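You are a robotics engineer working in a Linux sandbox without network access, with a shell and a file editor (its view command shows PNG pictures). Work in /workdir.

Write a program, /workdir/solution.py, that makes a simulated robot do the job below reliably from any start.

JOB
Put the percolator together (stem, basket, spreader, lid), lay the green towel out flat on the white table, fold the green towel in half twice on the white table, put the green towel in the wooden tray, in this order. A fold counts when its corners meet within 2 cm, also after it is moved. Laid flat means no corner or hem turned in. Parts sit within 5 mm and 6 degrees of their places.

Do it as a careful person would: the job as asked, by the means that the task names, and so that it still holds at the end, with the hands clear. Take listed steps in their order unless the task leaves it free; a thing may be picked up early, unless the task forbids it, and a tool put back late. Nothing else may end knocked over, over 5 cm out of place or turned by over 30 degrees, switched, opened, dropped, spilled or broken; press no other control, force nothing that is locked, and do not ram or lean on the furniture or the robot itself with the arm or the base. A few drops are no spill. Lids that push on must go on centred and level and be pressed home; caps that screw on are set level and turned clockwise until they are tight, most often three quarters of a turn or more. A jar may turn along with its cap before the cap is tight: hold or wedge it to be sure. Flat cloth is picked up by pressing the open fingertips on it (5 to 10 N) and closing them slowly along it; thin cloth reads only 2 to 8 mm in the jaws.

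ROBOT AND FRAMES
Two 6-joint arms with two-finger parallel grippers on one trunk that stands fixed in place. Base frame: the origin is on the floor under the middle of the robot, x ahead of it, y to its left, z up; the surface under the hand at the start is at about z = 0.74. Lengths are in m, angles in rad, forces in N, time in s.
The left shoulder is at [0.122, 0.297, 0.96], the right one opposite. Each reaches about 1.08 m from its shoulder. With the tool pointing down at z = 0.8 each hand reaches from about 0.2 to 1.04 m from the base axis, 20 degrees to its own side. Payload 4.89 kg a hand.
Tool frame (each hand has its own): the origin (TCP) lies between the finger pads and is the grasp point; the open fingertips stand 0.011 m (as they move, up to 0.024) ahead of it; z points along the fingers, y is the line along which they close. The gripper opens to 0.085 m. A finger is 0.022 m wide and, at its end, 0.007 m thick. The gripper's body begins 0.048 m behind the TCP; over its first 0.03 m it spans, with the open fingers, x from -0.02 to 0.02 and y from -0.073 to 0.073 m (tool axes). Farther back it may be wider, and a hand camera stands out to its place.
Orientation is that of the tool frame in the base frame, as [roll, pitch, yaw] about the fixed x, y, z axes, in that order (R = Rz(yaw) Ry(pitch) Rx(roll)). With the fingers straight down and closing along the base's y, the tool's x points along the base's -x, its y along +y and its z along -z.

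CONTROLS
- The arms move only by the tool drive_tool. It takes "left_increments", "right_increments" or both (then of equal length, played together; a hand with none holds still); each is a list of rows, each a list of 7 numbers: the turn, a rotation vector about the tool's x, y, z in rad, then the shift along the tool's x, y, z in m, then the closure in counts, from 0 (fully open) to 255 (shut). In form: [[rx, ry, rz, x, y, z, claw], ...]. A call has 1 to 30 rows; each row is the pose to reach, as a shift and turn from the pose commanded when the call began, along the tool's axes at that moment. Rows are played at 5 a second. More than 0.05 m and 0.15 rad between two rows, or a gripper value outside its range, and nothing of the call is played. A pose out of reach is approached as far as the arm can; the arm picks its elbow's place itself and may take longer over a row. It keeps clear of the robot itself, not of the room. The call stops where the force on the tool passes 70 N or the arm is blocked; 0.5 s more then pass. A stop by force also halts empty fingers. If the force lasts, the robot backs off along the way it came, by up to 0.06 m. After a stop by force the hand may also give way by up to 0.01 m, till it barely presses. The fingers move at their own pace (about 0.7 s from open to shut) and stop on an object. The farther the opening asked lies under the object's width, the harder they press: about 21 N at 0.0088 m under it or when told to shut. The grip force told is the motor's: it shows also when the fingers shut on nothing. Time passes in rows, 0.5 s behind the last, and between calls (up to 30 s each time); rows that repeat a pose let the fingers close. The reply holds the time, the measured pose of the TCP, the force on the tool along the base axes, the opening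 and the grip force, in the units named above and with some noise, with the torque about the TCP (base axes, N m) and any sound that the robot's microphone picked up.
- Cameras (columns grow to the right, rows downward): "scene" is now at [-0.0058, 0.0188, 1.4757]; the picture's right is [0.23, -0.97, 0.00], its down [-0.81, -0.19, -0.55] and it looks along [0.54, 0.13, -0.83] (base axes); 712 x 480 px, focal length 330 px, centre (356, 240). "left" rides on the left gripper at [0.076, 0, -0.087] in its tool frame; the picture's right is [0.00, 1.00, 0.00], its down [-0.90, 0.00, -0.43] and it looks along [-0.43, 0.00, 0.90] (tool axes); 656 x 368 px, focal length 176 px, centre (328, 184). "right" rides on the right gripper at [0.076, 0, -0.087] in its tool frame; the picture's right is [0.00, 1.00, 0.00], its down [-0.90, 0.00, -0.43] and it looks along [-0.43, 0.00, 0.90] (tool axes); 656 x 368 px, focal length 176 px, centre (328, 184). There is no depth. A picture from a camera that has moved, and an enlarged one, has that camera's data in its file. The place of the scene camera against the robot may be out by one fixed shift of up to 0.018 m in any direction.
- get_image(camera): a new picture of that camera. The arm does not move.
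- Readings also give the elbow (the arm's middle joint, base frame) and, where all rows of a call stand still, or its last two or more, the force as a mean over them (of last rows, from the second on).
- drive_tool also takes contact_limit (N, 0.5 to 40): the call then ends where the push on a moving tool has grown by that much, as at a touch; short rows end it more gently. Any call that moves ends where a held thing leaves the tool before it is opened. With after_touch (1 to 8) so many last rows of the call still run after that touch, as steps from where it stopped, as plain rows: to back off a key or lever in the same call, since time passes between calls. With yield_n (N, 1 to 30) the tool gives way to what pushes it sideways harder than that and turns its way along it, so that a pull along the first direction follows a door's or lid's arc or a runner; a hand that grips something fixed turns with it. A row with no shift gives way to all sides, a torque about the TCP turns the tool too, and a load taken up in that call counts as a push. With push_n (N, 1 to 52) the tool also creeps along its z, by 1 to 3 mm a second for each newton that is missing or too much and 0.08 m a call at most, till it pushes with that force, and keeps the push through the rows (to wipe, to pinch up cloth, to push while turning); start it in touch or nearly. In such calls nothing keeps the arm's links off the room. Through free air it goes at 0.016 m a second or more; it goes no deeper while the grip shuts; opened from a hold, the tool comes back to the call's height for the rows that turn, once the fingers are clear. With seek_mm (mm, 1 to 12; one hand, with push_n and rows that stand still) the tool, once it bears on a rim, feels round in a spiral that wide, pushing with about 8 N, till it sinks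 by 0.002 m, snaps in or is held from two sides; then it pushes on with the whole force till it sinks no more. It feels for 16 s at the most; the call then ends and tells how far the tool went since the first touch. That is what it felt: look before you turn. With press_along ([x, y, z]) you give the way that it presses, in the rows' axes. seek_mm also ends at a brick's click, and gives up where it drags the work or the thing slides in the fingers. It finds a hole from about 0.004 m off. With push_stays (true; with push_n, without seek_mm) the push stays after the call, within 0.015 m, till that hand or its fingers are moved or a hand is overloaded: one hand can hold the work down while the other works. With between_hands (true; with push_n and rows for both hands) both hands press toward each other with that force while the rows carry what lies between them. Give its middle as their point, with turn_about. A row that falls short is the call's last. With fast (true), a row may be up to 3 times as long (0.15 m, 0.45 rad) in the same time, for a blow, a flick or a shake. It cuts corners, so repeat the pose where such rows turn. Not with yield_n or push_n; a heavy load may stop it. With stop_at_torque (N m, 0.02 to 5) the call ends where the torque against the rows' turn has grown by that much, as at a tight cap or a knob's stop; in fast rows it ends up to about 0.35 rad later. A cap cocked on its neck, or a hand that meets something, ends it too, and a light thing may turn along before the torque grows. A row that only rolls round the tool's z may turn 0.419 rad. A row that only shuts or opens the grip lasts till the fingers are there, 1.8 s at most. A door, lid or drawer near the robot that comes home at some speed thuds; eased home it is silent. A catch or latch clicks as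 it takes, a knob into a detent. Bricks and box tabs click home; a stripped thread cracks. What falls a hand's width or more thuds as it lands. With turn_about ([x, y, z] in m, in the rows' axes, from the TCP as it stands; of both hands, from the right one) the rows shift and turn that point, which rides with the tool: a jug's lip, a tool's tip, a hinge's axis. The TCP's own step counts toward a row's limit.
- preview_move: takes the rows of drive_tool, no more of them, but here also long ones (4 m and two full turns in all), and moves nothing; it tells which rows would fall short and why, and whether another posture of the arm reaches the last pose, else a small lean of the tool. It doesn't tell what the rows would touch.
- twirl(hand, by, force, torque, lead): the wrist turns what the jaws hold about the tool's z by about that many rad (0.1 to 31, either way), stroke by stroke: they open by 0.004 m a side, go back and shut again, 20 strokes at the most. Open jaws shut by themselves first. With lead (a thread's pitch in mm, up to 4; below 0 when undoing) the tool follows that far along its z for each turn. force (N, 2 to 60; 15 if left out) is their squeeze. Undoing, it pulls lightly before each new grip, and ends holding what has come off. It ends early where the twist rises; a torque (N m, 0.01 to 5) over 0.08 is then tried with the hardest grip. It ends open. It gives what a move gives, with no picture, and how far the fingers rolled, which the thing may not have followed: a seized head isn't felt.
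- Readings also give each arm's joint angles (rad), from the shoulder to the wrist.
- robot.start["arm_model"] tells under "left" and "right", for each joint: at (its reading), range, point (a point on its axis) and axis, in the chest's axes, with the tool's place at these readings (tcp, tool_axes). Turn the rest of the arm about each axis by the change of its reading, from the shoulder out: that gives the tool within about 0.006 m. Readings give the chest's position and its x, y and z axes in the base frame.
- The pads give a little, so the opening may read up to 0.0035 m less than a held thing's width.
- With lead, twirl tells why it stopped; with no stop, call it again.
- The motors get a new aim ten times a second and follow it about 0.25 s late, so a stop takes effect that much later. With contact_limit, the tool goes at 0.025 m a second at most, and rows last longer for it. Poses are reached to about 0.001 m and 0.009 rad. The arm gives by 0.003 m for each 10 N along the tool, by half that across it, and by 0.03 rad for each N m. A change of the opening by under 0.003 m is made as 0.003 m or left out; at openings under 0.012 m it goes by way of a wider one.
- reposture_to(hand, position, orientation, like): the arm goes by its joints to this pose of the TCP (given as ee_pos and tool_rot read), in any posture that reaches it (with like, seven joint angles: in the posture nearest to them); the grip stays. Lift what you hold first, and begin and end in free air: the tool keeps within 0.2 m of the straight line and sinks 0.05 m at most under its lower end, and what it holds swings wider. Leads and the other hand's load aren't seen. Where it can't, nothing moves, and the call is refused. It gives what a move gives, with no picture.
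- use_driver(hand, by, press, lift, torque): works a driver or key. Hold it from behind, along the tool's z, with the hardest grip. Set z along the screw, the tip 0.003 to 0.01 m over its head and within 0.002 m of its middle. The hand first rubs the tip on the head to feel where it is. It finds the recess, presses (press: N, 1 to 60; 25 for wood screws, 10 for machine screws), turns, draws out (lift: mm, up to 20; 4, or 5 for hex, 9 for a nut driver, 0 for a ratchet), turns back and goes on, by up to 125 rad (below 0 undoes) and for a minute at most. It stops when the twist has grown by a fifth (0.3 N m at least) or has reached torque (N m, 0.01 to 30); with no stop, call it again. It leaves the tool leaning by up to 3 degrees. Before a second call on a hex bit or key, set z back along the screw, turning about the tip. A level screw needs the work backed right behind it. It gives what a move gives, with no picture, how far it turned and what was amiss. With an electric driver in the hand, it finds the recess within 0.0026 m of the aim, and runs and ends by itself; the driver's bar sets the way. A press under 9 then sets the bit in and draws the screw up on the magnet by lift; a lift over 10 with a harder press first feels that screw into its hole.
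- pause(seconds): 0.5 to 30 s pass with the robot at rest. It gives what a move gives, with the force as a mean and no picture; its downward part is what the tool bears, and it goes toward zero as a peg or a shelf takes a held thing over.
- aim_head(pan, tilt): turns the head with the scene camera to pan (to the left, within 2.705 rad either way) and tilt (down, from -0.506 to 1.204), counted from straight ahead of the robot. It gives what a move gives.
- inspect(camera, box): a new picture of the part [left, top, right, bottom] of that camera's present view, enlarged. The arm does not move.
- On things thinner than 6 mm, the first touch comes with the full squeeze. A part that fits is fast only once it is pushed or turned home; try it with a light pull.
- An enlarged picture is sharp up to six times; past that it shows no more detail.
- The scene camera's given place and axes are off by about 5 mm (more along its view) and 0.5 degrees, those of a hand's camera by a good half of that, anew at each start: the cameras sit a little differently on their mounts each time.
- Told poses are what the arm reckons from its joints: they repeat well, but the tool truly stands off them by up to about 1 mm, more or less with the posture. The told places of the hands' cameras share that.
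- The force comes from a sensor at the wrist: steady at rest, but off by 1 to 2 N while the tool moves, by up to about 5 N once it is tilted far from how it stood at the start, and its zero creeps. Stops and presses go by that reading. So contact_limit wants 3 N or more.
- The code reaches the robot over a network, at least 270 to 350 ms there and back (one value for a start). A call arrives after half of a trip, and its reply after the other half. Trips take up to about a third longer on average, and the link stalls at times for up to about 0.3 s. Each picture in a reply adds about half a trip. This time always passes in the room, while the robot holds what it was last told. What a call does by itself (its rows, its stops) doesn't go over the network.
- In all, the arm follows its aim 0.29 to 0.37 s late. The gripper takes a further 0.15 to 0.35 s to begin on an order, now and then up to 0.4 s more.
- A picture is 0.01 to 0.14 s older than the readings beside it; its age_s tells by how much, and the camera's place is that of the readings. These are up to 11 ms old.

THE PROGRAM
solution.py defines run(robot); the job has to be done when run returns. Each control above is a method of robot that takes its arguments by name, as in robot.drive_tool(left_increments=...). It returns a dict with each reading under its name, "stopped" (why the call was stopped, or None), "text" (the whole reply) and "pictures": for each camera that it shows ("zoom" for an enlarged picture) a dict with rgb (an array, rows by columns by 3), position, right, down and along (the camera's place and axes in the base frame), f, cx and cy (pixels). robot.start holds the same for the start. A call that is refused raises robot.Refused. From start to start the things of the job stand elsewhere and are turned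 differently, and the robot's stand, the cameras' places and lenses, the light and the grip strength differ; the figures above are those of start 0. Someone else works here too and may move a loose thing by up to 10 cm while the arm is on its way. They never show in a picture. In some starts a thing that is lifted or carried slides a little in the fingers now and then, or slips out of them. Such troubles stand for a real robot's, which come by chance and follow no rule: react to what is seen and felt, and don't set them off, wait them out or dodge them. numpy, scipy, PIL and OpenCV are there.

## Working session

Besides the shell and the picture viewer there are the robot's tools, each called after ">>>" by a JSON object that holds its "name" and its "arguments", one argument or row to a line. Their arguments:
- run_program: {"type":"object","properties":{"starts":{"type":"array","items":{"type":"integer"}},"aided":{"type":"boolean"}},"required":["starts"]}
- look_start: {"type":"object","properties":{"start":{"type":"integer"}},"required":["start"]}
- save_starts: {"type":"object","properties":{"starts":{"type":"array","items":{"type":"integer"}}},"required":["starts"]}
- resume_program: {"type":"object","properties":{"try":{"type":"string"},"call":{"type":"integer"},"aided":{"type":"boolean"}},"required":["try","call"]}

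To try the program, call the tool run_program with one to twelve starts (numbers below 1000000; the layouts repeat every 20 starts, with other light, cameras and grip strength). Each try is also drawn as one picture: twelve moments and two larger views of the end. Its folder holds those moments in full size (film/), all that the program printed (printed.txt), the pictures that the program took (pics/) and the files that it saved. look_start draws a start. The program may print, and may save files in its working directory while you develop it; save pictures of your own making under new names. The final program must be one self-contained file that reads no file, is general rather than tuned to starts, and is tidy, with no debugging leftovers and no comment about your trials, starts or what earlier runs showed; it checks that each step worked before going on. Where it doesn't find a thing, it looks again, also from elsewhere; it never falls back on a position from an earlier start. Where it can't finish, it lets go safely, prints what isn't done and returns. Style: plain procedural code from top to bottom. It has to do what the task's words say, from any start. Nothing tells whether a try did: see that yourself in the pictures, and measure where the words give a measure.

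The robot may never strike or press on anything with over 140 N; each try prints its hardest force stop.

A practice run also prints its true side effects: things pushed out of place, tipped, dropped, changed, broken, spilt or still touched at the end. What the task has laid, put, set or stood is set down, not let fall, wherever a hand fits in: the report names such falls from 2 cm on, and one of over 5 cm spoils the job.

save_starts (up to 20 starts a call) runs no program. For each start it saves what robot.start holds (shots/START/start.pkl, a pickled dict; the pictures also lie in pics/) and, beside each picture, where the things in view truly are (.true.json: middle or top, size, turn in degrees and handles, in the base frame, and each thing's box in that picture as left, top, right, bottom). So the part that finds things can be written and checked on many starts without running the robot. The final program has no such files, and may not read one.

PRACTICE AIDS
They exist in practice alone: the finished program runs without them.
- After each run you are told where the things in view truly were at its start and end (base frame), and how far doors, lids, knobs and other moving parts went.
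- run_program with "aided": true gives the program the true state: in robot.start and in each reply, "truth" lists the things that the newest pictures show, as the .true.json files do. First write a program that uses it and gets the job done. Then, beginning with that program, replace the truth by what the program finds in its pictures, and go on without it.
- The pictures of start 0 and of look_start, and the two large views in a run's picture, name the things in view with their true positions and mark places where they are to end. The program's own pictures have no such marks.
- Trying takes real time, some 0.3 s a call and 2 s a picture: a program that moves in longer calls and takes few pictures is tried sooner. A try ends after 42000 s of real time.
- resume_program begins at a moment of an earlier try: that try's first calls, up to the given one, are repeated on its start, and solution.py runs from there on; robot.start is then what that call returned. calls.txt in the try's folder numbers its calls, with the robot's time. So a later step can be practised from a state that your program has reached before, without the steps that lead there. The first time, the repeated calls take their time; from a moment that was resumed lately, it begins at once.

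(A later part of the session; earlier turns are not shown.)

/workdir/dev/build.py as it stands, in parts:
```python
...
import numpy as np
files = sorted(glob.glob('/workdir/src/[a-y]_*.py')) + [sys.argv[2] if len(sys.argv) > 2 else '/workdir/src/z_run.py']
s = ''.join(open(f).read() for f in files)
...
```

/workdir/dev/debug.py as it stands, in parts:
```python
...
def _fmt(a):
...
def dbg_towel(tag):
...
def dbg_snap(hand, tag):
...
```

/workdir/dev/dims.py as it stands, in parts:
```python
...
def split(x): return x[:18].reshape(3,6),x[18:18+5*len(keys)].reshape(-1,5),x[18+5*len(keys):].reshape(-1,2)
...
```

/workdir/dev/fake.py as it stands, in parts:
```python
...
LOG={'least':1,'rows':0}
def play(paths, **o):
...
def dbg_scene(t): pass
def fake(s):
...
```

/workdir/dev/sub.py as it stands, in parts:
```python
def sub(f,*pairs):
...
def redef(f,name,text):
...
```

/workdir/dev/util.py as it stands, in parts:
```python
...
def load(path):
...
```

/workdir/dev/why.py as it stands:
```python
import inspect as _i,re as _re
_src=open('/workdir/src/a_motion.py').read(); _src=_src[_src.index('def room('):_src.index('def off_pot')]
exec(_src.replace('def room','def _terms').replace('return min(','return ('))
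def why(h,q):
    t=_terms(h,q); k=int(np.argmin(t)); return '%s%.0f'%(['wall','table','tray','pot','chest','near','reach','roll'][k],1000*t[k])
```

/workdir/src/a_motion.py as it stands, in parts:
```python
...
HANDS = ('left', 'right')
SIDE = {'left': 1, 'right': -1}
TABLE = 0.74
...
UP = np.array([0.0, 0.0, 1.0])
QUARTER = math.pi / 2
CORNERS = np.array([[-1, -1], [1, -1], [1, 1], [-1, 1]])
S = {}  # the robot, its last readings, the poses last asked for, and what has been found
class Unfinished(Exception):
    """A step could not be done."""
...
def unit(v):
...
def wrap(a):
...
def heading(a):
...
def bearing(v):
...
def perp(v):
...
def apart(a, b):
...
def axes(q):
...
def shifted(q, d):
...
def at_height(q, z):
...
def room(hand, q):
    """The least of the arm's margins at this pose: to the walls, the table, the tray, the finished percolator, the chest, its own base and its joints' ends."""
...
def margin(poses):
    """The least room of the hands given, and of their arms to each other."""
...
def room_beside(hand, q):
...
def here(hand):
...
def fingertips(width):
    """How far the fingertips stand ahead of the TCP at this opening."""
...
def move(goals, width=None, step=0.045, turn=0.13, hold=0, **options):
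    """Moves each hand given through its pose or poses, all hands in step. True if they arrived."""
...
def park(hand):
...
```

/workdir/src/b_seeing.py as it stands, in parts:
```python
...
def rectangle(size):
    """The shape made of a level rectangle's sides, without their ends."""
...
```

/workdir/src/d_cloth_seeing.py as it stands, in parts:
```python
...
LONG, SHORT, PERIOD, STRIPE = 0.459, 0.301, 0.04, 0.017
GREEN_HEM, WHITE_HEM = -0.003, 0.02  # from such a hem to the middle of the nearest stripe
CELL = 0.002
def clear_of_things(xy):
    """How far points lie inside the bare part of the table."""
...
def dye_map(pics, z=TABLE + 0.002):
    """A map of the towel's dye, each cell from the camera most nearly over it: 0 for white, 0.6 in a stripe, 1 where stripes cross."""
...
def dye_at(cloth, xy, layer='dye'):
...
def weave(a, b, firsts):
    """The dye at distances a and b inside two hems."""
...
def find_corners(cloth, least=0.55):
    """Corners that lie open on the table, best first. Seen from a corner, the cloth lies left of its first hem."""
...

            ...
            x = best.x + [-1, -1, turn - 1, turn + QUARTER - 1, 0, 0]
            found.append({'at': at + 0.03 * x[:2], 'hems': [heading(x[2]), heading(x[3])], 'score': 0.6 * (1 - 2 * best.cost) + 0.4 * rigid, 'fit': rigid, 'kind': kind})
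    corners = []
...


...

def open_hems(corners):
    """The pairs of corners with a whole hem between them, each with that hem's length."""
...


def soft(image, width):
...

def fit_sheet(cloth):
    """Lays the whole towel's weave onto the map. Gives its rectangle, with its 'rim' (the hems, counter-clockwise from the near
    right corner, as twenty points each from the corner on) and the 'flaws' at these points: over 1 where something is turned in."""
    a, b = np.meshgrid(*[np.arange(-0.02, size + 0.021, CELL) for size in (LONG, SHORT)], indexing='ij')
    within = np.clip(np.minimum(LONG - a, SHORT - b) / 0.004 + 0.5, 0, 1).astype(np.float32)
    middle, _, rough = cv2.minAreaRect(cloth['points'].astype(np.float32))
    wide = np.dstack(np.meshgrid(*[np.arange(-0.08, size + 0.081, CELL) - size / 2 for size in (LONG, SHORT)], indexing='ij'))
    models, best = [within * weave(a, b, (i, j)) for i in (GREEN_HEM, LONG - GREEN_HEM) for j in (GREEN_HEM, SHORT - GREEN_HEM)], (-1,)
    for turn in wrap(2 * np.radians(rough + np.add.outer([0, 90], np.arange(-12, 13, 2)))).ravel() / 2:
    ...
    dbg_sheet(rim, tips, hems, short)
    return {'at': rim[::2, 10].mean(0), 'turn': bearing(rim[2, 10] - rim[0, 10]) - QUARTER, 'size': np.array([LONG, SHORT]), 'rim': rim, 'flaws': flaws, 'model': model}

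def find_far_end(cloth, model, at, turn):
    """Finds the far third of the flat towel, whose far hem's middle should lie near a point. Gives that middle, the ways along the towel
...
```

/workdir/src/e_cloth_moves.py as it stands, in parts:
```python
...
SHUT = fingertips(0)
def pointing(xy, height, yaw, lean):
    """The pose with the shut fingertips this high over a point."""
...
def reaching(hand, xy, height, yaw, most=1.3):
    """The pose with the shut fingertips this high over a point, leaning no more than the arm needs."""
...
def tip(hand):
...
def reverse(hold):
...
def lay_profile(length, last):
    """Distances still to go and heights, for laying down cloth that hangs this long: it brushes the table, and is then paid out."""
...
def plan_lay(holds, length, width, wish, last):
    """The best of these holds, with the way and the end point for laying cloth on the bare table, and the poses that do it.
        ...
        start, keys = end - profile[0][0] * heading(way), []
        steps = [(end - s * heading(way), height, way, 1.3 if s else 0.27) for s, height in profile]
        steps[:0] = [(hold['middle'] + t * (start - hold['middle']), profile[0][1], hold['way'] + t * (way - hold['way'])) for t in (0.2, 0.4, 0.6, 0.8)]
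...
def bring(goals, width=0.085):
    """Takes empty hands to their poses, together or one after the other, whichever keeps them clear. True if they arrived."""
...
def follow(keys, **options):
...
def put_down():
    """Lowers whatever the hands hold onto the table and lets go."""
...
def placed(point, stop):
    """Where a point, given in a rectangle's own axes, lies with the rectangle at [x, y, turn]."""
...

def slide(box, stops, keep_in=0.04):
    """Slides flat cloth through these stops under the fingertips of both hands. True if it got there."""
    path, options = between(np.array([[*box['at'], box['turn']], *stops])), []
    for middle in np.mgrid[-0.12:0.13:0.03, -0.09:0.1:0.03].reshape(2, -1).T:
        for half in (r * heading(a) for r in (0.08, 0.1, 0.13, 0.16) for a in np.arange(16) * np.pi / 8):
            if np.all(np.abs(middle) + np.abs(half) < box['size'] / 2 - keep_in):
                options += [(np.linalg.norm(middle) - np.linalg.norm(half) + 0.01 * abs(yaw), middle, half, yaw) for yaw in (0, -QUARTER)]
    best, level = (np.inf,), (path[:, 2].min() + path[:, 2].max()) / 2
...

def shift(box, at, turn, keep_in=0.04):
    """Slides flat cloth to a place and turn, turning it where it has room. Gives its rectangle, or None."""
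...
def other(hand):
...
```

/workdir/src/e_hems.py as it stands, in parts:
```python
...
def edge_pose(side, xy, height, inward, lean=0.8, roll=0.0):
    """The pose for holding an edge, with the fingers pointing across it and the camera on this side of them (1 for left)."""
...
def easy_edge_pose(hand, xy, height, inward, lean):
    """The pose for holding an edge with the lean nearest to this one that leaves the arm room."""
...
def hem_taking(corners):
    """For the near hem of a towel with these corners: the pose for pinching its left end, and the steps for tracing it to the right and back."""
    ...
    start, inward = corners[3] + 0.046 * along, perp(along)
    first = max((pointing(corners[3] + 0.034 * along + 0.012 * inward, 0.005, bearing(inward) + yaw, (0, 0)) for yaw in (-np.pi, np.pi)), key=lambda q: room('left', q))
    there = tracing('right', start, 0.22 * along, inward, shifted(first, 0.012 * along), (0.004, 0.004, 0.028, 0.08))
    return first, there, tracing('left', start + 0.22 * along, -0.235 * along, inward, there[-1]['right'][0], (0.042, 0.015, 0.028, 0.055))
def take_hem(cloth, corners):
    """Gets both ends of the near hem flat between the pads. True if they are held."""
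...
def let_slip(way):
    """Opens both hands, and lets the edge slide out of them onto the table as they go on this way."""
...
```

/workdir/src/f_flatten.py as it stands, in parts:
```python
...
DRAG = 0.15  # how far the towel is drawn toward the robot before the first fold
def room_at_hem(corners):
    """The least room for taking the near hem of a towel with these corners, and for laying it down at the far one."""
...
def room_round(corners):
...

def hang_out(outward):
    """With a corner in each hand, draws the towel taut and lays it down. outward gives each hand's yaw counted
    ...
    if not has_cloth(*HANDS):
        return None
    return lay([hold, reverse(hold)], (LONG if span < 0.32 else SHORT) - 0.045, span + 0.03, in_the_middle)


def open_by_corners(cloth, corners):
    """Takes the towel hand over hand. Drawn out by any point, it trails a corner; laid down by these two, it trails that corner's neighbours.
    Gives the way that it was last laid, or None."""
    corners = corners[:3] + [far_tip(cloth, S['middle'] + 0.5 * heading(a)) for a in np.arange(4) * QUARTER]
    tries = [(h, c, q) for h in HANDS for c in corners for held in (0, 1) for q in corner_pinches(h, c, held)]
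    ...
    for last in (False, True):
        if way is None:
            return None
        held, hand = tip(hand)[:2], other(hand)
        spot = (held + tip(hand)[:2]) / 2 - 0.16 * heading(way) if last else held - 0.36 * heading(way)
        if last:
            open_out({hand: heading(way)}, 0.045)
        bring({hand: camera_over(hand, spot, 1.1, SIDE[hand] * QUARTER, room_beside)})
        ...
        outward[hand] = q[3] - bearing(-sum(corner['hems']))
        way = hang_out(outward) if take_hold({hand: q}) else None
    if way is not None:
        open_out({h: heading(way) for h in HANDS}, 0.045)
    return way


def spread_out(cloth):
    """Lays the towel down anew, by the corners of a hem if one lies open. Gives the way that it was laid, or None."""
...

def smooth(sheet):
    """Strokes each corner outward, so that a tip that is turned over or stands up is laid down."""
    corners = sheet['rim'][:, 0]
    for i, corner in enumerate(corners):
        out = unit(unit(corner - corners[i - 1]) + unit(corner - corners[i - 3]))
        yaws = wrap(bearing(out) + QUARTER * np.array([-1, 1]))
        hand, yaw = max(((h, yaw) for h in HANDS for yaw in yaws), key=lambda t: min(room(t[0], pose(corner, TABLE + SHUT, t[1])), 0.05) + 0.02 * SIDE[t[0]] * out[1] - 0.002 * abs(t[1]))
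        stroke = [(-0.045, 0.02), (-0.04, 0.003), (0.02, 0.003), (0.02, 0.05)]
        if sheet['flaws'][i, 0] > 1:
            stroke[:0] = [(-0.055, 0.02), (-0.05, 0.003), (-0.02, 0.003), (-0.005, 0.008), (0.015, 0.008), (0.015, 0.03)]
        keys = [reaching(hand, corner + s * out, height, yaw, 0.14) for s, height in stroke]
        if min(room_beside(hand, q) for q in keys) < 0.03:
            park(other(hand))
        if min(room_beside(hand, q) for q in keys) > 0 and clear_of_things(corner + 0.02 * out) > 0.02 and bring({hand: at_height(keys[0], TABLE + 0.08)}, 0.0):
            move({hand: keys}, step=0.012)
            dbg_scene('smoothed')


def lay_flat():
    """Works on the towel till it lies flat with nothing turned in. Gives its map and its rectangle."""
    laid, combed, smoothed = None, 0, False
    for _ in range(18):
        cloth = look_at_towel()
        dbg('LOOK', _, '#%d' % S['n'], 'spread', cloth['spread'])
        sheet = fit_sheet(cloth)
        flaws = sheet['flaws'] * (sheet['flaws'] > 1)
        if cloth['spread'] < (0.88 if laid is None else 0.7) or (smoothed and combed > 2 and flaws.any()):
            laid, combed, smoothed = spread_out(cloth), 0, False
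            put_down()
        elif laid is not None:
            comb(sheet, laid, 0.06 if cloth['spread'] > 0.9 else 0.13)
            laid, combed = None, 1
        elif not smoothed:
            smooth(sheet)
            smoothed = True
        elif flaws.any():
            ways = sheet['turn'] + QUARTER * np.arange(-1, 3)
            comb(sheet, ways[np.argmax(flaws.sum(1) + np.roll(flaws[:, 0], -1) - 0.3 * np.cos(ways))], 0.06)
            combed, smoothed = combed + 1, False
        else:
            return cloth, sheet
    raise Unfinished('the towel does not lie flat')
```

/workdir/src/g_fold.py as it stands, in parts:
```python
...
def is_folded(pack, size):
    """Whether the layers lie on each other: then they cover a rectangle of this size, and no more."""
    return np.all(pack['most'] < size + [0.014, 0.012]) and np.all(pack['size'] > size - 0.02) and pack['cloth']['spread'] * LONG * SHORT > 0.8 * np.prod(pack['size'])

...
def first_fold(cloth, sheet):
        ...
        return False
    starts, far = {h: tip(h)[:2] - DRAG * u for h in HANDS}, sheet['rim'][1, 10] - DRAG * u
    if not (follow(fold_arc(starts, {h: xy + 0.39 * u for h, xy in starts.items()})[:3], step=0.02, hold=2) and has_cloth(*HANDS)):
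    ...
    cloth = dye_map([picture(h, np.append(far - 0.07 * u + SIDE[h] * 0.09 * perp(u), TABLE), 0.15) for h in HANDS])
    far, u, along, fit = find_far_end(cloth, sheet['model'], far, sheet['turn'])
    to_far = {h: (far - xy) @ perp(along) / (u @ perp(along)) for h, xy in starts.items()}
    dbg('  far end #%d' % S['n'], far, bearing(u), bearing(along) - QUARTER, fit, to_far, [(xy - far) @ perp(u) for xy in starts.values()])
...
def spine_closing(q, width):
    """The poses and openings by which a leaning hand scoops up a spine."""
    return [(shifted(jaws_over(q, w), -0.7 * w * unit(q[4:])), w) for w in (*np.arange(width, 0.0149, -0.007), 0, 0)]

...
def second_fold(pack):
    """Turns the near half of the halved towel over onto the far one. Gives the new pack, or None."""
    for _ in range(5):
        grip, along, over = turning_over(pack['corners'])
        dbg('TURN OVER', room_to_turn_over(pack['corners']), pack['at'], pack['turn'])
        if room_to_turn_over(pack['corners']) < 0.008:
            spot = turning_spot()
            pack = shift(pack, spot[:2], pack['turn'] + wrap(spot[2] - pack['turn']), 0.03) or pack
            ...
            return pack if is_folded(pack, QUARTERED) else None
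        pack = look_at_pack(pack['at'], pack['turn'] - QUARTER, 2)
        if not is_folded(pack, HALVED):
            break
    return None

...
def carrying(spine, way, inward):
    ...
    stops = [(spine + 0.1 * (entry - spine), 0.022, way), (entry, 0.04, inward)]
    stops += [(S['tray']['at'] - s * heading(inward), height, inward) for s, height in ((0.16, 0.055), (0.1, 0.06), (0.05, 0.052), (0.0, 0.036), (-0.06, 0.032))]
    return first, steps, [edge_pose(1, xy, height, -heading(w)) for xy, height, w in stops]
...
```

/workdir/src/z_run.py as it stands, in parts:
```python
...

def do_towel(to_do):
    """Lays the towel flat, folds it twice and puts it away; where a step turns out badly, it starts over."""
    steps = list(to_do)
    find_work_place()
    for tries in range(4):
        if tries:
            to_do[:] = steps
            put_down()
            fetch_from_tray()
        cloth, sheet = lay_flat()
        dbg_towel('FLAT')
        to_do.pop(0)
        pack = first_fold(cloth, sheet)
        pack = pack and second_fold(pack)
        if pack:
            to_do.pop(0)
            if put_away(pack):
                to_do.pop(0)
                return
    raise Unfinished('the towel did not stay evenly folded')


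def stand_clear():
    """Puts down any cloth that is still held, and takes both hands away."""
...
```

View /workdir/tmp/a.png

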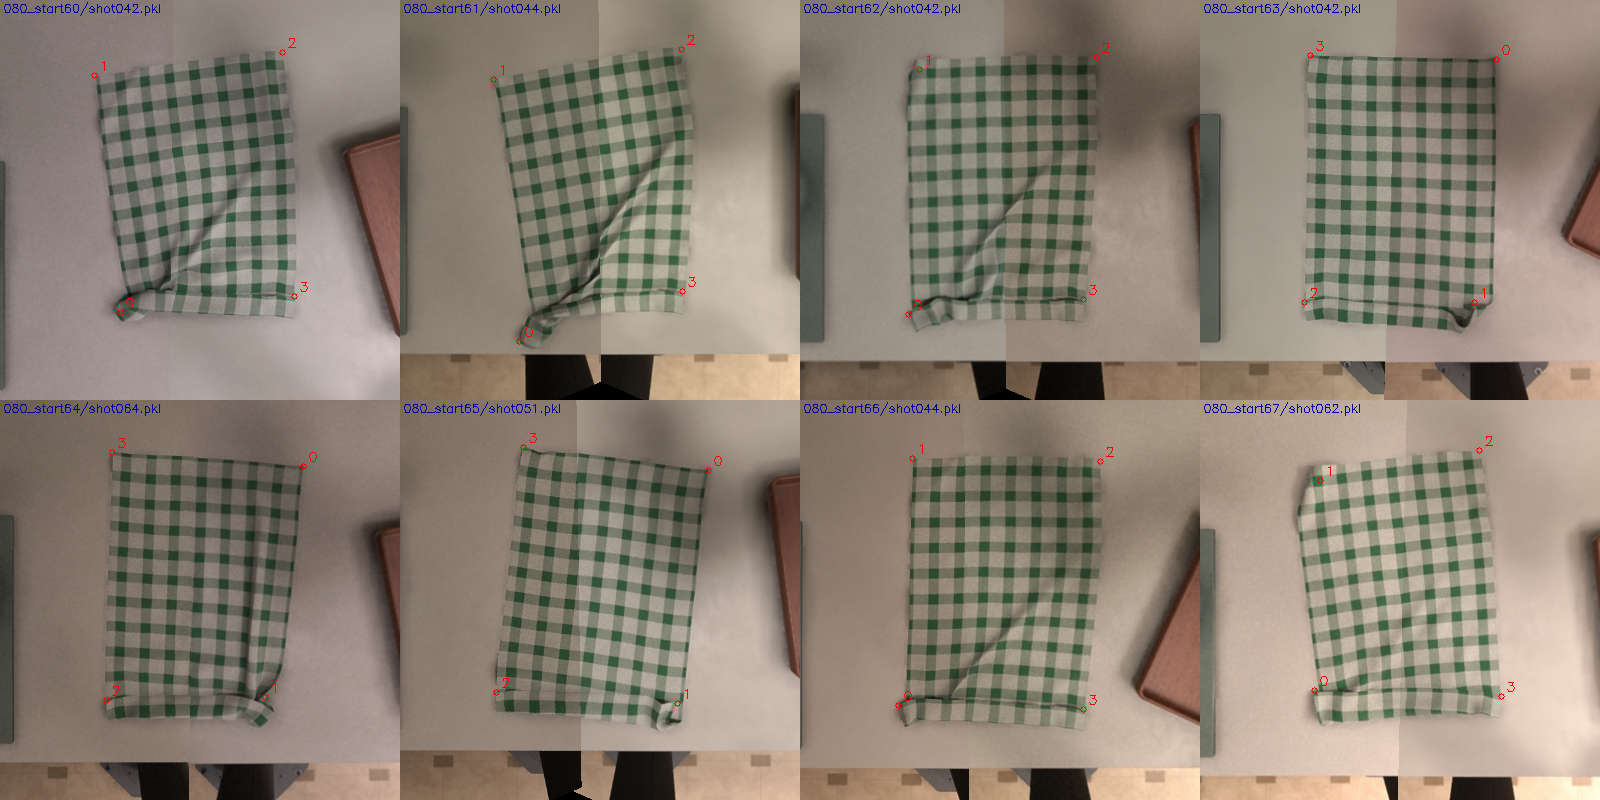

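```bash
cd /workdir; cat dev/test_plan.py | head -30; cat dev/test_fold.py | head -30; cat dev/sub.py; cat dev/test_sheet.py | head -30
```

```text
exec(open('/workdir/dev/env.py').read())
from layouts import things
def setup(s):
    T={o['name']:o for o in things(s)} if not isinstance(things(s),dict) else things(s)
    c=np.array(T['white table']['top'][:2]); tr=T['linen tray']
    S.update(table=dict(at=c,turn=0,size=np.array(TABLE_SIZE)), board=dict(at=c+[-0.2,0.4],turn=0,size=np.array(BOARD_SIZE)), tray=dict(at=np.array(tr['top'][:2]),turn=math.radians(tr['yaw']+90),size=np.array(TRAY_SIZE)), pot=np.array([*(c+[-0.14,0.34]),0.749,0,0,0]), assembled=True)
    S['asked']={h:pose((0.35,0.5*SIDE[h]),1.1) for h in HANDS}
    return c
if __name__=='__main__':
  for s in (8,3,11,1,7,6,0,9):
    c=setup(s); out=[]
    mid=np.array([c[0]-0.15,c[1]+0.02])
    for span,length,width in ((SHORT-0.022,LONG-0.032,SHORT),(LONG-0.022,SHORT-0.032,LONG)):
        for way in (0,np.pi):
            sg=1 if way==0 else -1
            hold={'way':way,'middle':mid,'hands':{'left':(sg*span/2,-QUARTER-way),'right':(-sg*span/2,QUARTER-way)}}
            t0=time.time()
            cost,keys,end,w=plan_lay([hold],length,width,lambda m,w:0.5*np.linalg.norm(m-mid,axis=1))
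            out.append('c%.2f way%4d end(%.2f %.2f) m%.3f lean%.1f %.0fs'%(cost,math.degrees(w),*end,min(margin(k) for k in keys),max(np.hypot(*q[4:]) for k in keys for q in k.values()),time.time()-t0))
    print(s,c,' | '.join(out))
exec(open('/workdir/dev/fake.py').read()); exec(open('/workdir/dev/why.py').read())
for s in range(20):
    t0=time.time(); fake(s); t1=time.time()
    r=lambda dx,dy,t: round(1000*room_at_hem(placed(CORNERS*[.452,.294]/2,np.array([*(S['spot']+[dx,dy]),t]))))
    ts=turning_spot()
    print(s,S['table']['at'],(S['spot']-[0,S['middle'][1]]).round(3),r(0,0,0),'x',r(-.02,0,0),r(.03,0,0),'y',r(0,-.03,0),r(0,.03,0),'t',r(0,0,-.15),r(0,0,.15),'%.1fs'%(t1-t0),(ts-[0,S['middle'][1],0]).round(2),round(1000*room_to_turn_over(placed(CORNERS*HALVED/2,ts))))
def sub(f,*pairs):
    s=open(f).read()
    for a,b in zip(pairs[::2],pairs[1::2]):
        assert a in s,(f,a)
        s=s.replace(a,b)
    open(f,'w').write(s)
def redef(f,name,text):
    import re
    s=open(f).read(); a=s.index('def %s('%name); m=re.search(r'\n\n\n',s[a:]); b=a+m.end() if m else len(s)
    open(f,'w').write(s[:a]+((text.strip('\n')+('\n\n\n' if m else '\n')) if text else '')+s[b:])
exec(open('/workdir/dev/plan.py').read().split("if __name__")[0])
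ims=[]
for a in sys.argv[2:]:
    im,f,pics=topview(files_of(a),float(os.environ.get('CELL',0.0015)))
    cloth=dye_map(pics); print(a,'%.2f'%cloth['spread'],end=' '); sh=fit_sheet(cloth)
    for i in range(4):
        for j in range(20):
            if sh['flaws'][i,j]>1: cv2.circle(im,f(sh['rim'][i,j]),1,(255,255,0),-1)
    ims.append(im)
cv2.imwrite(sys.argv[1],grid(ims,min(int(os.environ.get('COLS',5)),len(ims)))[...,::-1])
```

```bash
cd /workdir; cat > dev/t.py <<'E'
exec(open('/workdir/dev/fake.py').read()); exec(open('/workdir/dev/why.py').read())
def terms(corners):
    first, there, back = hem_taking(corners)
    u = unit(corners[1] - corners[0])
    ends = [{h: (edge_pose(SIDE[h], corners[i] - s * u, 0.02, u, lean), 0) for h, i in zip(HANDS, ends)} for ends, s, lean in (((3, 0), DRAG - 0.02, -0.1), ((2, 1), DRAG, 0.25))]
    out=[(room('left',first),'first:'+why('left',first)),(room_round(corners),'round%.0f'%(1000*room_round(corners)))]
    for n,st in zip(('t0','t3','t6','b0','b3','b6','e0','e1'),[there[0], there[3], there[-1], back[0], back[3], back[-1], *ends]):
        out+=[(room(h,q),n+h[0]+':'+why(h,q)) for h,(q,_) in st.items()]
    return ' '.join(t for _,t in sorted(out)[:2])
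for s in range(20):
    fake(s)
    print(s,S['table']['at'],S['spot'].round(2),' | '.join(terms(placed(CORNERS*[.452,.294]/2,np.array([*S['spot'],t]))) for t in (-0.15,0,0.15)))
E
python3 dev/t.py
```

```text
0 [0.675 0.145] [0.73 0.09] t0l:roll-18 t3l:roll-18 | first:roll19 t0l:roll20 | round16 t6r:tray41
1 [ 0.675 -0.005] [ 0.73 -0.  ] first:roll8 t0l:roll11 | t6r:table48 b6l:table48 | t6r:table44 t0r:chest49
2 [0.675 0.095] [0.73 0.02] first:roll2 t0l:roll5 | t0l:roll44 first:roll46 | round26 t6r:tray33
3 [0.775 0.195] [0.7  0.12] t0l:roll-8 t3l:roll-7 | first:roll7 t0l:roll11 | round-5 t0r:chest27
4 [0.775 0.045] [ 0.77 -0.02] first:roll9 t0l:roll12 | t6r:table46 b6l:table47 | t6r:tray43 e1l:pot44
5 [0.725 0.095] [0.73 0.01] first:roll4 t0l:roll7 | t0l:roll45 round47 | t6r:tray41 round48
6 [0.725 0.145] [0.76 0.08] t0l:roll-20 t3l:roll-19 | first:roll20 t0l:roll22 | t6r:tray-6 b6r:tray-0
7 [0.675 0.145] [0.73 0.04] first:roll-7 t0l:roll-3 | t0l:roll36 first:roll37 | round24 t6r:tray33
8 [0.825 0.195] [0.74 0.26] b0l:near20 round25 | t0l:roll7 t3l:roll9 | first:roll-10 t0l:roll-5
9 [0.775 0.045] [ 0.76 -0.02] first:roll12 t0l:roll14 | t6r:table46 e1l:pot47 | t6r:tray42 e1l:pot42
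10 [0.775 0.095] [0.72 0.06] first:roll-12 t6l:roll-7 | first:roll32 t0l:roll32 | round10 e1l:pot35
11 [0.625 0.045] [0.73 0.  ] first:roll7 t0l:roll10 | b6l:table48 t6r:table48 | t6r:table44 t0r:chest49
12 [0.675 0.045] [0.73 0.  ] first:roll7 t0l:roll9 | b6l:table48 t6r:table48 | t6r:tray41 t0r:chest49
13 [0.725 0.145] [0.73 0.04] first:roll-8 t0l:roll-3 | t0l:roll35 first:roll36 | round34 t6r:tray41
14 [ 0.725 -0.005] [ 0.76 -0.01] first:roll10 t0l:roll12 | t6r:table46 b6l:table48 | t6r:table43 e1l:pot43
15 [0.725 0.045] [0.74 0.02] first:roll-0 t0l:roll3 | t0l:roll41 first:roll43 | e1l:pot39 round40
16 [0.725 0.095] [0.73 0.01] first:roll3 t0l:roll6 | t0l:roll45 first:roll46 | t6r:tray18 round21
17 [0.725 0.095] [0.73 0.02] first:roll2 t0l:roll6 | t0l:roll44 first:roll46 | round37 t6r:table44
18 [ 0.725 -0.005] [ 0.74 -0.02] first:roll13 t0l:roll15 | t6r:table46 e1l:pot47 | e1l:pot40 t6r:table43
19 [ 0.725 -0.005] [ 0.76 -0.01] first:roll7 t0l:roll10 | t6r:table47 b6l:table47 | e1l:pot42 t6r:tray43
```

```bash
cd /workdir; cat > dev/t.py <<'E'
exec(open('/workdir/dev/sub.py').read())
sub('src/e_hems.py',"""    first = max((pointing(corners[3] + 0.034 * along + 0.012 * inward, 0.005, bearing(inward) + yaw, (0, 0)) for yaw in (-np.pi, np.pi)), key=lambda q: room('left', q))
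""","""    pinches = [pointing(corners[3] + 0.034 * along + 0.012 * inward, 0.005, bearing(inward) + sign * (np.pi - less), (0, 0)) for less in (0, 0.1, 0.2) for sign in (-1, 1)]
    first = max(pinches, key=lambda q: min(room('left', q), 0.03))
""")
sub('src/g_fold.py',"(0.0, 0.036), (-0.06, 0.032)","(0.0, 0.036), (-0.042, 0.032)",
"far, u, along, fit = find_far_end(cloth, sheet['model'], far, sheet['turn'])","far, u, along, fit = find_end(cloth, [sheet['model']], far, sheet['turn'], 95)",
"    to_far = {h: (far - xy)","    u = unit(u)\n    to_far = {h: (far - xy)")
f='src/d_cloth_seeing.py'
redef(f,'open_hems','')
sub(f,"""def fit_sheet(cloth):""",'''def whole_weaves():
    """The four ways that the flat towel can look, with a border of 2 cm."""
    a, b = np.meshgrid(*[np.arange(-0.02, size + 0.021, CELL) for size in (LONG, SHORT)], indexing='ij')
    within = np.clip(np.minimum(LONG - a, SHORT - b) / 0.004 + 0.5, 0, 1).astype(np.float32)
    return [within * weave(a, b, (i, j)) for i in (GREEN_HEM, LONG - GREEN_HEM) for j in (GREEN_HEM, SHORT - GREEN_HEM)]


def fit_sheet(cloth):''',
"""    a, b = np.meshgrid(*[np.arange(-0.02, size + 0.021, CELL) for size in (LONG, SHORT)], indexing='ij')
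    within = np.clip(np.minimum(LONG - a, SHORT - b) / 0.004 + 0.5, 0, 1).astype(np.float32)
    middle, _""","    middle, _",
"models, best = [within * weave(a, b, (i, j)) for i in (GREEN_HEM, LONG - GREEN_HEM) for j in (GREEN_HEM, SHORT - GREEN_HEM)], (-1,)","models, best = whole_weaves(), (-1,)",
", 'fit': rigid, 'kind': kind}","}")
redef(f,'find_far_end','''
def find_end(cloth, models, at, turn, cells):
    """Finds the last cells of an end of the towel that faces about this way, with its hem's middle near a point.
    Gives that middle, the ways outward and to the left, as long as the cloth lies stretched, and how well it fits."""
    local = np.dstack(np.meshgrid(np.arange(-0.02, LONG + 0.021, CELL)[-cells:] - LONG, np.arange(-0.02, SHORT + 0.021, CELL) - SHORT / 2, indexing='ij'))
    wide, best = np.pad(local, ((25, 25), (25, 25), (0, 0)), 'reflect', reflect_type='odd'), (-1,)
    for t in turn + np.radians(np.arange(-16, 17, 2)):
        for U in (np.array([0.985 * heading(t), stretched * perp(heading(t))]) for stretched in (0.94, 0.985)):
            for model in models:
                _, score, _, (col, row) = cv2.minMaxLoc(cv2.matchTemplate(dye_at(cloth, at + wide @ U), model[-cells:], cv2.TM_CCOEFF_NORMED))
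                best = max(best, (score, at + (np.array([row, col]) - 25) * CELL @ U, U, model[-cells:]), key=lambda b: b[0])
    _, at, U, model = best

    def changed(x):
        return at + 0.05 * (x[:2] - 1), U + 0.4 * (x[2:].reshape(2, 2) - 1)

    def misses(x):
        middle, ways = changed(x)
        return soft((dye_at(cloth, middle + local @ ways) - model) * dye_at(cloth, at + local @ U, 'known'), 0.003).ravel()
    at, U = changed(least_squares(misses, np.ones(6), diff_step=0.01, max_nfev=15).x)
    return at, U[0], U[1], np.corrcoef(dye_at(cloth, at + local @ U).ravel(), model.ravel())[0, 1]
''')
E
python3 dev/t.py; cat dev/env.py; cat dev/plan.py | head -40
cat > dev/test_end.py <<'E'
exec(open('/workdir/dev/plan.py').read().split("if __name__")[0])
import re,glob
for d in sorted(glob.glob('/workdir/runs/%s_*'%sys.argv[1])):
    for l in open(d+'/log.txt'):
        m=re.search(r'LOOK (\d+) #(\d+) spread ([\d.]+)',l)
        if m and m[1] in sys.argv[2].split(',') and float(m[3])>0.4:
            n=int(m[2]); sh=[pickle.load(open(d+'/shot%03d.pkl'%k,'rb')) for k in (n-1,n)]
            S.update(sh[0]['S']); cloth=dye_map([s['pic'] for s in sh]); P=cloth['points']
            C=np.array(sh[1]['truth']['green towel']['own_corners'])[:,:2]
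            out=[]
            for sg in (1,-1):
                x=sg*P[:,0]; at=P[x>x.max()-0.09].mean(0)+[sg*0.03,0]
                at,u,v,fit=find_end(cloth,whole_weaves(),at,0 if sg>0 else np.pi,55)
                e=[np.linalg.norm(C-(at+t*v*SHORT/2),axis=1).min()*1000 for t in (-1,1)]
                out.append('fit %.2f err %3.0f %3.0f st %.2f %.2f turn %5.2f'%(fit,*e,np.linalg.norm(u),np.linalg.norm(v),wrap(2*bearing(u))/2))
            print(d[-2:],n,m[3],' | '.join(out))
E
python3 dev/test_end.py 080 1
```

```text
import sys, glob; sys.path.insert(0, '/workdir/dev')
for _f in sorted(glob.glob('/workdir/src/[a-y]_*.py')): exec(compile(open(_f).read(), _f, 'exec'))
def run(r): pass
exec(open('/workdir/dev/debug.py').read())
def dbg(*a): print(*[_fmt(x) for x in a])
from util import save
def shot(f, use=True):
    d = pickle.load(open(f, 'rb')); p = d['pic']
    for k in ('position', 'right', 'down', 'along'): p[k] = np.array(p[k])
    if use: S.update(d.get('S', {})); S['truth'] = d.get('truth', {})
    return p
def overlay(pic, shape, place, size=300):
    uv=project(pic, place[:3]+shape[0]@axes_at(place).T); c=(uv.min(0)+uv.max(0))/2; R=(uv.max(0)-uv.min(0)).max()*0.65; s=size/(2*R)
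    M=np.array([[s,0,size/2-s*(c[0]-0.5)],[0,s,size/2-s*(c[1]-0.5)]])
    im=cv2.warpAffine(pic['rgb'],M,(size,size),flags=cv2.INTER_CUBIC)
    for q in (uv-c)*s+size/2: cv2.circle(im,(int(round(q[0]*8)),int(round(q[1]*8))),6,(255,0,0),-1,cv2.LINE_AA,3)
    return im
"""plan.py out.png scale  run:shotA+shotB ...   top views from shots"""
exec(open('/workdir/dev/env.py').read())
import sys, os
def topview(files, cell=float(os.environ.get('CELL',0.0011)), size=(0.54,0.54)):
    pics=[shot(f) for f in files]
    t=S['truth'].get('green towel'); C=np.array(t['own_corners'])[:,:2] if t else None
    mid=np.array([0.6,S['table']['at'][1]+0.0]) if C is None else (C.min(0)+C.max(0))/2
    out=0; sl=np.inf
    for p in pics:
        rgb,seen,xy=plan_view(p,mid,size,cell,TABLE+0.002)
        s=np.where(seen,np.linalg.norm(xy-p['position'][:2],axis=2),np.inf)
        out=np.where((s<sl)[...,None],rgb,out); sl=np.minimum(s,sl)
    im=np.ascontiguousarray(np.clip(out,0,255).astype(np.uint8)[::-1,::-1])
    f=lambda q:(int(round((xy[-1,-1,1]-q[1])/cell)),int(round((xy[-1,-1,0]-q[0])/cell)))
    if C is not None:
        for i,c in enumerate(C):
            cv2.circle(im,f(c),3,(255,0,0),1); cv2.putText(im,str(i),tuple(np.add(f(c),(5,-5)).tolist()),0,0.45,(255,0,0),1)
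    cv2.putText(im,'/'.join(files[0].split('/')[-2:]),(3,12),0,0.4,(0,0,160),1)
    return im,f,pics
def files_of(a):
    r,s=a.split(':'); d=glob.glob('/workdir/runs/%s*'%r.replace('_','_start'))[0] if '_' not in r else '/workdir/runs/'+r.replace('_','_start')
    return ['%s/shot%03d.pkl'%(d,int(k)) for k in s.split('+')]
def grid(ims,cols):
    while len(ims)%cols: ims.append(0*ims[0])
    return np.vstack([np.hstack(ims[i:i+cols]) for i in range(0,len(ims),cols)])
if __name__=='__main__':
    ims=[topview(files_of(a))[0] for a in sys.argv[2:]]
    cv2.imwrite(sys.argv[1],grid(ims,min(int(os.environ.get('COLS',3)),len(ims)))[...,::-1])
60 43 0.783 fit 0.96 err   4   1 st 0.94 0.98 turn  0.11 | fit 0.69 err  14  27 st 0.97 0.92 turn -0.11
61 45 0.766 fit 0.96 err   6   3 st 0.95 0.97 turn  0.16 | fit 0.63 err  47  26 st 0.97 0.92 turn -0.01
61 94 0.815 fit 0.94 err   3  46 st 0.95 0.96 turn -0.04 | fit 0.69 err  16  25 st 0.95 0.90 turn -0.05
62 43 0.812 fit 0.94 err   3  24 st 0.95 0.98 turn  0.01 | fit 0.70 err  17  19 st 0.92 0.91 turn -0.15
62 83 0.805 fit 0.85 err 159   5 st 0.95 0.97 turn -0.25 | fit 0.73 err 179  20 st 0.98 0.94 turn -0.27
62 113 0.740 fit 0.79 err  35 120 st 0.96 0.97 turn  0.03 | fit 0.68 err  81  83 st 0.92 0.95 turn  0.10
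62 147 0.446 fit 0.39 err 168  65 st 0.87 0.95 turn -0.71 | fit 0.46 err 109 165 st 0.89 0.98 turn  0.63
63 43 0.852 fit 0.95 err   2   5 st 0.98 0.97 turn -0.02 | fit 0.82 err  20  26 st 0.95 0.97 turn -0.04
64 65 0.806 fit 0.95 err   4   1 st 0.98 0.98 turn -0.05 | fit 0.72 err  28  61 st 1.04 0.93 turn -0.01
65 52 0.831 fit 0.94 err   2   4 st 0.98 0.97 turn -0.12 | fit 0.82 err  29  44 st 0.95 0.96 turn -0.11
66 45 0.837 fit 0.95 err   5   1 st 0.95 0.98 turn -0.02 | fit 0.74 err  25  18 st 0.97 0.94 turn -0.15
66 88 0.778 fit 0.83 err  12 144 st 0.99 1.00 turn  0.19 | fit 0.73 err   9 161 st 1.01 0.93 turn  0.20
66 101 0.500 fit 0.66 err 220  38 st 1.04 0.96 turn  0.22 | fit 0.72 err  35 245 st 0.93 0.93 turn  0.21
66 126 0.711 fit 0.83 err  16 132 st 1.00 0.98 turn  0.17 | fit 0.69 err  94 102 st 0.86 0.95 turn  0.16
67 63 0.810 fit 0.93 err   4  45 st 0.95 0.98 turn  0.10 | fit 0.75 err  15  38 st 0.91 0.94 turn  0.07
67 118 0.808 fit 0.96 err   2   3 st 0.94 0.98 turn -0.04 | fit 0.66 err   7  21 st 0.97 0.92 turn -0.02
```

```bash
cd /workdir; cat > dev/t.py <<'E'
exec(open('/workdir/dev/sub.py').read())
f='src/f_flatten.py'
sub(f,'''def hang_out(outward):''','''def onto_the_spot(middles, way):
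    return 3 * np.linalg.norm(middles + [0.02, 0] - S['spot'], axis=1) + 3 * abs(wrap(way))


def hang_out(outward, last):''',
"span + 0.03, in_the_middle)","span + 0.03, onto_the_spot if last and span < 0.32 else in_the_middle)",
"hang_out(outward) if","hang_out(outward, last) if")
redef(f,'spread_out','''
def find_near_hem(cloth):
    """The towel as it would lie if it were all as flat as its near hem; None unless that hem lies open."""
    points = cloth['points']
    at, _, right, fit = find_end(cloth, whole_weaves(), points[points[:, 0] < points[:, 0].min() + 0.09].mean(0) - [0.03, 0], np.pi, 55)
    corners = at + np.outer(CORNERS[:, 0] > 0, LONG * perp(unit(right))) - np.outer(CORNERS[:, 1], SHORT / 2 * right)
    dbg('  near hem', fit, corners[0], corners[3])
    return {'at': corners.mean(0), 'turn': bearing(perp(right)), 'size': np.array([LONG, SHORT]), 'corners': corners} if fit > 0.88 else None
''')
redef(f,'comb','''
def lay_again(way):
    """Lets the towel hang by the hem that the hands hold, and lays it down toward the robot (way -1) or, end for end, away from it (way 1)."""
    half, u = apart(tip('left'), tip('right')) / 2, np.array([1.0, 0.0])

    def laying(middle):
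        end = middle + way * (LONG / 2 - 0.021) * u
        return [{h: easy_edge_pose(h, end + [-way * s, SIDE[h] * half], height, u, -way * np.interp(s, [0, 0.3], [0.3, 0])) for h in HANDS}
                for s, height in lay_profile(LONG - 0.021, 0.014)]

    def cost(middle):
        keys, corners = laying(middle), middle + CORNERS * [LONG / 2 - 0.06, SHORT / 2]
        return apart(middle, S['spot']) - 10 * min(0.02, room_round(corners), *(margin(keys[k]) for k in (0, 3, 6)))
    middle = min(np.mgrid[0.56:0.71:0.02, -0.06:0.061:0.03].reshape(2, -1).T + [0, S['middle'][1]], key=cost)
    keys = laying(middle)
    dbg('  lay again', way, middle, min(margin(key) for key in keys))
    if follow(keys[:1], step=0.03, turn=0.1, hold=5) and follow(keys[1:], step=0.025, turn=0.1, hold=1) and has_cloth(*HANDS):
        let_slip(way * u)
        dbg_scene('again')
        slide({'at': middle, 'turn': 0, 'size': np.array([LONG, SHORT])}, [[*S['spot'], 0]], 0.045, 0.12)
''')
redef(f,'smooth','''
def smooth(sheet):
    """Strokes the flawed corners outward, so that a tip that is turned over or stands up is laid down."""
    corners = sheet['corners']
    for i in np.flatnonzero(sheet['flaws'][:, 0] > 1):
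        corner = corners[i]
        out = unit(unit(corner - corners[i - 1]) + unit(corner - corners[i - 3]))
        stroke = [(-0.065, 0.02), (-0.06, 0.003), (-0.02, 0.003), (-0.005, 0.008), (0.015, 0.008), (0.015, 0.03), (-0.045, 0.02), (-0.04, 0.003), (0.02, 0.003), (0.02, 0.05)]
        ways = [(h, [reaching(h, corner + s * out, height, yaw, 0.53) for s, height in stroke]) for h in HANDS for yaw in wrap(bearing(out) + QUARTER * np.array([-1, 1]))]
        hand, keys = max(ways, key=lambda t: min(0.025, *(room(t[0], q) for q in t[1])) + 0.005 * SIDE[t[0]] * out[1] - 0.001 * abs(t[1][0][3]))
        if min(room_beside(hand, q) for q in keys) < 0.02:
            park(other(hand))
        if min(room_beside(hand, q) for q in keys) > 0 and clear_of_things(corner + 0.02 * out) > 0.015 and bring({hand: at_height(keys[0], TABLE + 0.08)}, 0.0):
            move({hand: keys}, step=0.012)
            dbg_snap(hand, 'smoothed')
''')
redef(f,'lay_flat','''
def lay_flat():
    """Works on the towel till it lies flat on its spot with nothing turned in. Gives its map and its rectangle."""
    near, laid, smoothed = S['middle'], 0, False
    for _ in range(10):
        cloth = look_at_towel(near)
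        dbg('LOOK', _, '#%d' % S['n'], 'spread', cloth['spread'])
        near, sheet = S['spot'], cloth['spread'] > 0.55 and find_near_hem(cloth)
        if sheet and cloth['spread'] > 0.88:
            sheet = fit_sheet(cloth)
        flawed = sheet['flaws'] > 1 if sheet and 'flaws' in sheet else np.ones((4, 20), bool)
        if not sheet or laid > 4:
            open_by_corners(cloth)
            laid, smoothed = 0, False
        elif room_at_hem(sheet['corners']) < min(0.005, room_at_hem(S['spot'] + CORNERS * [LONG, SHORT] / 2) - 0.015):
            slide(sheet, [[*S['spot'], 0]], 0.045, 0.12)
        elif not flawed.any():
            return cloth, sheet
        elif laid and not smoothed and not flawed[:, 5:16].any():
            smooth(sheet)
            smoothed = True
        elif take_hem(cloth, sheet['corners']):
            lay_again(1 if laid and flawed[[0, 3], 0].any() or laid == 2 else -1)
            laid, smoothed = laid + 1, False
        put_down()
    raise Unfinished('the towel does not lie flat')
''')
sub(f,"def open_by_corners(cloth, corners):","def open_by_corners(cloth):","corners = corners[:3] + [far_tip","corners = find_corners(cloth)[:3] + [far_tip",
"""it trails that corner's neighbours.
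    Gives the way that it was last laid, or None.\"\"\"""","it trails that corner's neighbours.\"\"\"",
"""        open_out({h: heading(way) for h in HANDS}, 0.045)
    return way
""","""        open_out({h: heading(way) for h in HANDS}, 0.045)
""","""        if way is None:
            return None
        held""","""        if way is None:
            return
        held""","""< 500:
            return None""","""< 500:
            return""")
sub('src/d_cloth_seeing.py',"'rim': rim, 'flaws'","'corners': rim[:, 0], 'flaws'",
"""Gives its rectangle, with its 'rim' (the hems, counter-clockwise from the near
    right corner, as twenty points each from the corner on) and the 'flaws' at these points: over 1 where something is turned in.""",
"""Gives its rectangle, with its 'corners', counter-clockwise from the near right
    one, and the 'flaws' at twenty points along the hem from each of them: over 1 where something is turned in.""")
sub('src/g_fold.py',"sheet['rim'][:, 0]","sheet['corners']","sheet['rim'][1, 10]","corners[1:3].mean(0)")
f='src/e_cloth_moves.py'
sub(f,"1.3 if s else 0.27)","1.3 if s else 0.53)",
"def slide(box, stops, keep_in=0.04):\n    \"\"\"Slides flat cloth through these stops under the fingertips of both hands. True if it got there.\"\"\"",
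"def slide(box, stops, keep_in, lead=0.0):\n    \"\"\"Slides flat cloth through these stops under the fingertips of both hands, which stand about this far ahead of its middle. True if it got there.\"\"\"",
"    for middle in np.mgrid[-0.12","    ahead = lead * heading(bearing(path[-1] - path[0]) - box['turn']) * [1, 0]\n    for middle in np.mgrid[-0.12",
"(np.linalg.norm(middle) - np.linalg.norm(half)","(1.5 * apart(middle, ahead) - np.linalg.norm(half)",
"def shift(box, at, turn, keep_in=0.04)","def shift(box, at, turn, keep_in)")
redef(f,'open_out','''
def open_out(ways, width):
    """Lets go just over the table, each hand giving way so that its pleat opens toward that side."""
    play({h: [(jaws_over(pointing(tip(h)[:2] + 0.3 * w * way, 0.002 + 0.008 * np.hypot(*here(h)[4:]), here(h)[3], here(h)[4:]), w, UP), w) for w in np.linspace(0, width, 6)]
          for h, way in ways.items()})
    move({h: shifted(here(h), 0.08 * UP) for h in ways})
''')
redef(f,'jaws_over','''
def jaws_over(q, width, kept=1.0):
    """For a leaning hand, the pose with the jaws this wide that keeps the lower fingertip, along the kept axes, where it is with them shut."""
    _, y, z = axes(q).T
    return shifted(q, kept * (width / 2 * y * np.sign(y[2]) + (SHUT - fingertips(width)) * z))
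''')
redef('src/z_run.py','do_towel','''
def do_towel(to_do):
    """Lays the towel flat, folds it twice and puts it away; where a step turns out badly, it starts over."""
    steps = list(to_do)
    find_work_place()
    for tries in range(2):
        if tries:
            to_do[:] = steps
            put_down()
            fetch_from_tray()
        cloth, sheet = lay_flat()
        dbg_towel('FLAT')
        to_do.pop(0)
        pack = first_fold(cloth, sheet) and second_fold(look_at_pack(sheet['at'] - [0.05, 0], np.pi, 2))
        if pack:
            dbg_towel('FOLDED')
            to_do.pop(0)
            if put_away(pack):
                dbg_towel('AWAY')
                to_do.pop(0)
                return
    raise Unfinished('the towel did not stay evenly folded')
''')
sub('src/g_fold.py',"""    for _ in range(5):
        grip, along, over = turning_over(pack['corners'])
""","""    for _ in range(5):
        if not is_folded(pack, HALVED):
            break
        grip, along, over = turning_over(pack['corners'])
""","""        pack = look_at_pack(pack['at'], pack['turn'] - QUARTER, 2)
        if not is_folded(pack, HALVED):
            break
""","""        pack = look_at_pack(pack['at'], pack['turn'] - QUARTER, 2)
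""","size + [0.014, 0.012]","size + [0.014, 0.01]")
E
python3 dev/t.py; cat > dev/test_relay.py <<'E'
exec(open('/workdir/dev/fake.py').read()); exec(open('/workdir/dev/why.py').read())
def has_cloth(*h): return True
OUT=[]
def dbg(*a): OUT.append(' '.join(_fmt(x) for x in a[:5 if a[0]!='  slide' else 2]).strip())
for s in map(int,sys.argv[1:]):
    fake(s); OUT.clear(); t0=time.time()
    hold={'way':0,'middle':S['middle'],'hands':{'left':(0.125,QUARTER),'right':(-0.125,-QUARTER)}}
    cost,keys,end,w=plan_lay([hold,reverse(hold)],LONG-0.045,0.29,onto_the_spot,0.008)
    OUT.append('c%.2f way%d end %s m%.0f lean%.1f %.0fs'%(cost,math.degrees(w),(end-S['spot']).round(2),1000*min(margin(k) for k in keys),max(np.hypot(*q[4:]) for q in keys[-1].values()),time.time()-t0))
    for way in (-1,1):
        t0=time.time()
        first,there,back=hem_taking(S['spot']+CORNERS*[.452,.294]/2); S['asked']={h:q for h,(q,_) in back[-1].items()}; S['width']={h:0 for h in HANDS}; LOG['least']=1
        lay_again(way); OUT.append('least %.0f %.0fs'%(1000*LOG['least'],time.time()-t0))
    print(s,S['spot'].round(2),' | '.join(OUT))
E
python3 dev/test_relay.py 0 1 3 4 6 8 10 11
```

```text
0 [0.74 0.12] c0.15 way0 end [0.18 0.  ] m35 lean0.3 0s | lay again -1 [0.6    0.1007] 0.020 | slide -0.099 | least 20 5s | lay again 1 [0.7    0.1007] 0.024 | slide -0.094 | least 20 5s
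1 [ 0.73 -0.  ] c0.08 way0 end [ 0.17 -0.02] m31 lean0.0 0s | lay again -1 [ 0.66   -0.0003] 0.021 | slide -0.100 | least 16 5s | lay again 1 [ 0.7    -0.0003] 0.026 | slide -0.100 | least 26 5s
3 [0.74 0.15] c0.16 way0 end [ 0.18 -0.01] m26 lean0.3 0s | lay again -1 [0.58   0.1474] 0.021 | slide -0.100 | least 20 5s | lay again 1 [0.7    0.1474] 0.024 | slide -0.100 | least 20 5s
4 [ 0.77 -0.02] c0.18 way0 end [ 0.15 -0.  ] m42 lean0.1 0s | lay again -1 [0.66  0.013] 0.019 | slide -0.094 | least 19 5s | lay again 1 [ 0.7   -0.017] 0.021 | slide -0.100 | least 20 5s
6 [0.79 0.11] c0.27 way0 end [ 0.14 -0.05] m27 lean0.1 0s | lay again -1 [0.6    0.1062] 0.021 | slide -0.055 | least 21 5s | lay again 1 [0.7    0.1062] 0.021 | slide -0.055 | least 21 6s
8 [0.74 0.15] c1.74 way0 end [0.18 0.01] m26 lean0.4 0s | lay again -1 [0.6   0.151] 0.009 | slide -0.100 | least 9 6s | lay again 1 [0.7   0.151] 0.022 | slide -0.100 | least 18 5s
10 [0.79 0.07] c0.29 way0 end [0.14 0.01] m37 lean0.3 0s | lay again -1 [0.64   0.0559] 0.020 | slide -0.056 | least 20 5s | lay again 1 [0.7    0.0559] 0.031 | slide -0.057 | least 26 5s
11 [0.73 0.  ] c0.07 way0 end [0.17 0.02] m31 lean0.0 0s | lay again -1 [ 0.64   -0.0128] 0.021 | slide -0.098 | least 15 5s | lay again 1 [ 0.7    -0.0128] 0.022 | slide -0.104 | least 10 5s
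```

```bash
cd /workdir; cat > dev/t.py <<'E'
exec(open('/workdir/dev/sub.py').read())
f='src/f_flatten.py'
sub(f,"""        return apart(middle, S['spot']) - 10 * min(0.02, room_round(corners), *(margin(keys[k]) for k in (0, 3, 6)))
""","""        off = {h: shifted(q, [0.02 * way]) for h, q in keys[-1].items()}
        return apart(middle, S['spot']) - 10 * min(0.018, room_round(corners), *(margin(key) for key in (keys[0], keys[3], off)))
""","for _ in range(10):","for _ in range(7):")
sub('src/z_run.py',"range(2)","range(1)")
E
python3 dev/t.py; python3 dev/test_relay.py 3 11; python3 dev/build.py dev
```

```text
3 [0.74 0.15] c0.16 way0 end [ 0.18 -0.01] m26 lean0.3 0s | lay again -1 [0.58   0.1474] 0.021 | slide -0.100 | least 20 6s | lay again 1 [0.64   0.1474] 0.031 | slide -0.100 | least 20 6s
11 [0.73 0.  ] c0.07 way0 end [0.17 0.02] m31 lean0.0 0s | lay again -1 [ 0.64   -0.0128] 0.021 | slide -0.098 | least 15 7s | lay again 1 [ 0.6    -0.0128] 0.022 | slide -0.099 | least 20 6s
1984 lines
```

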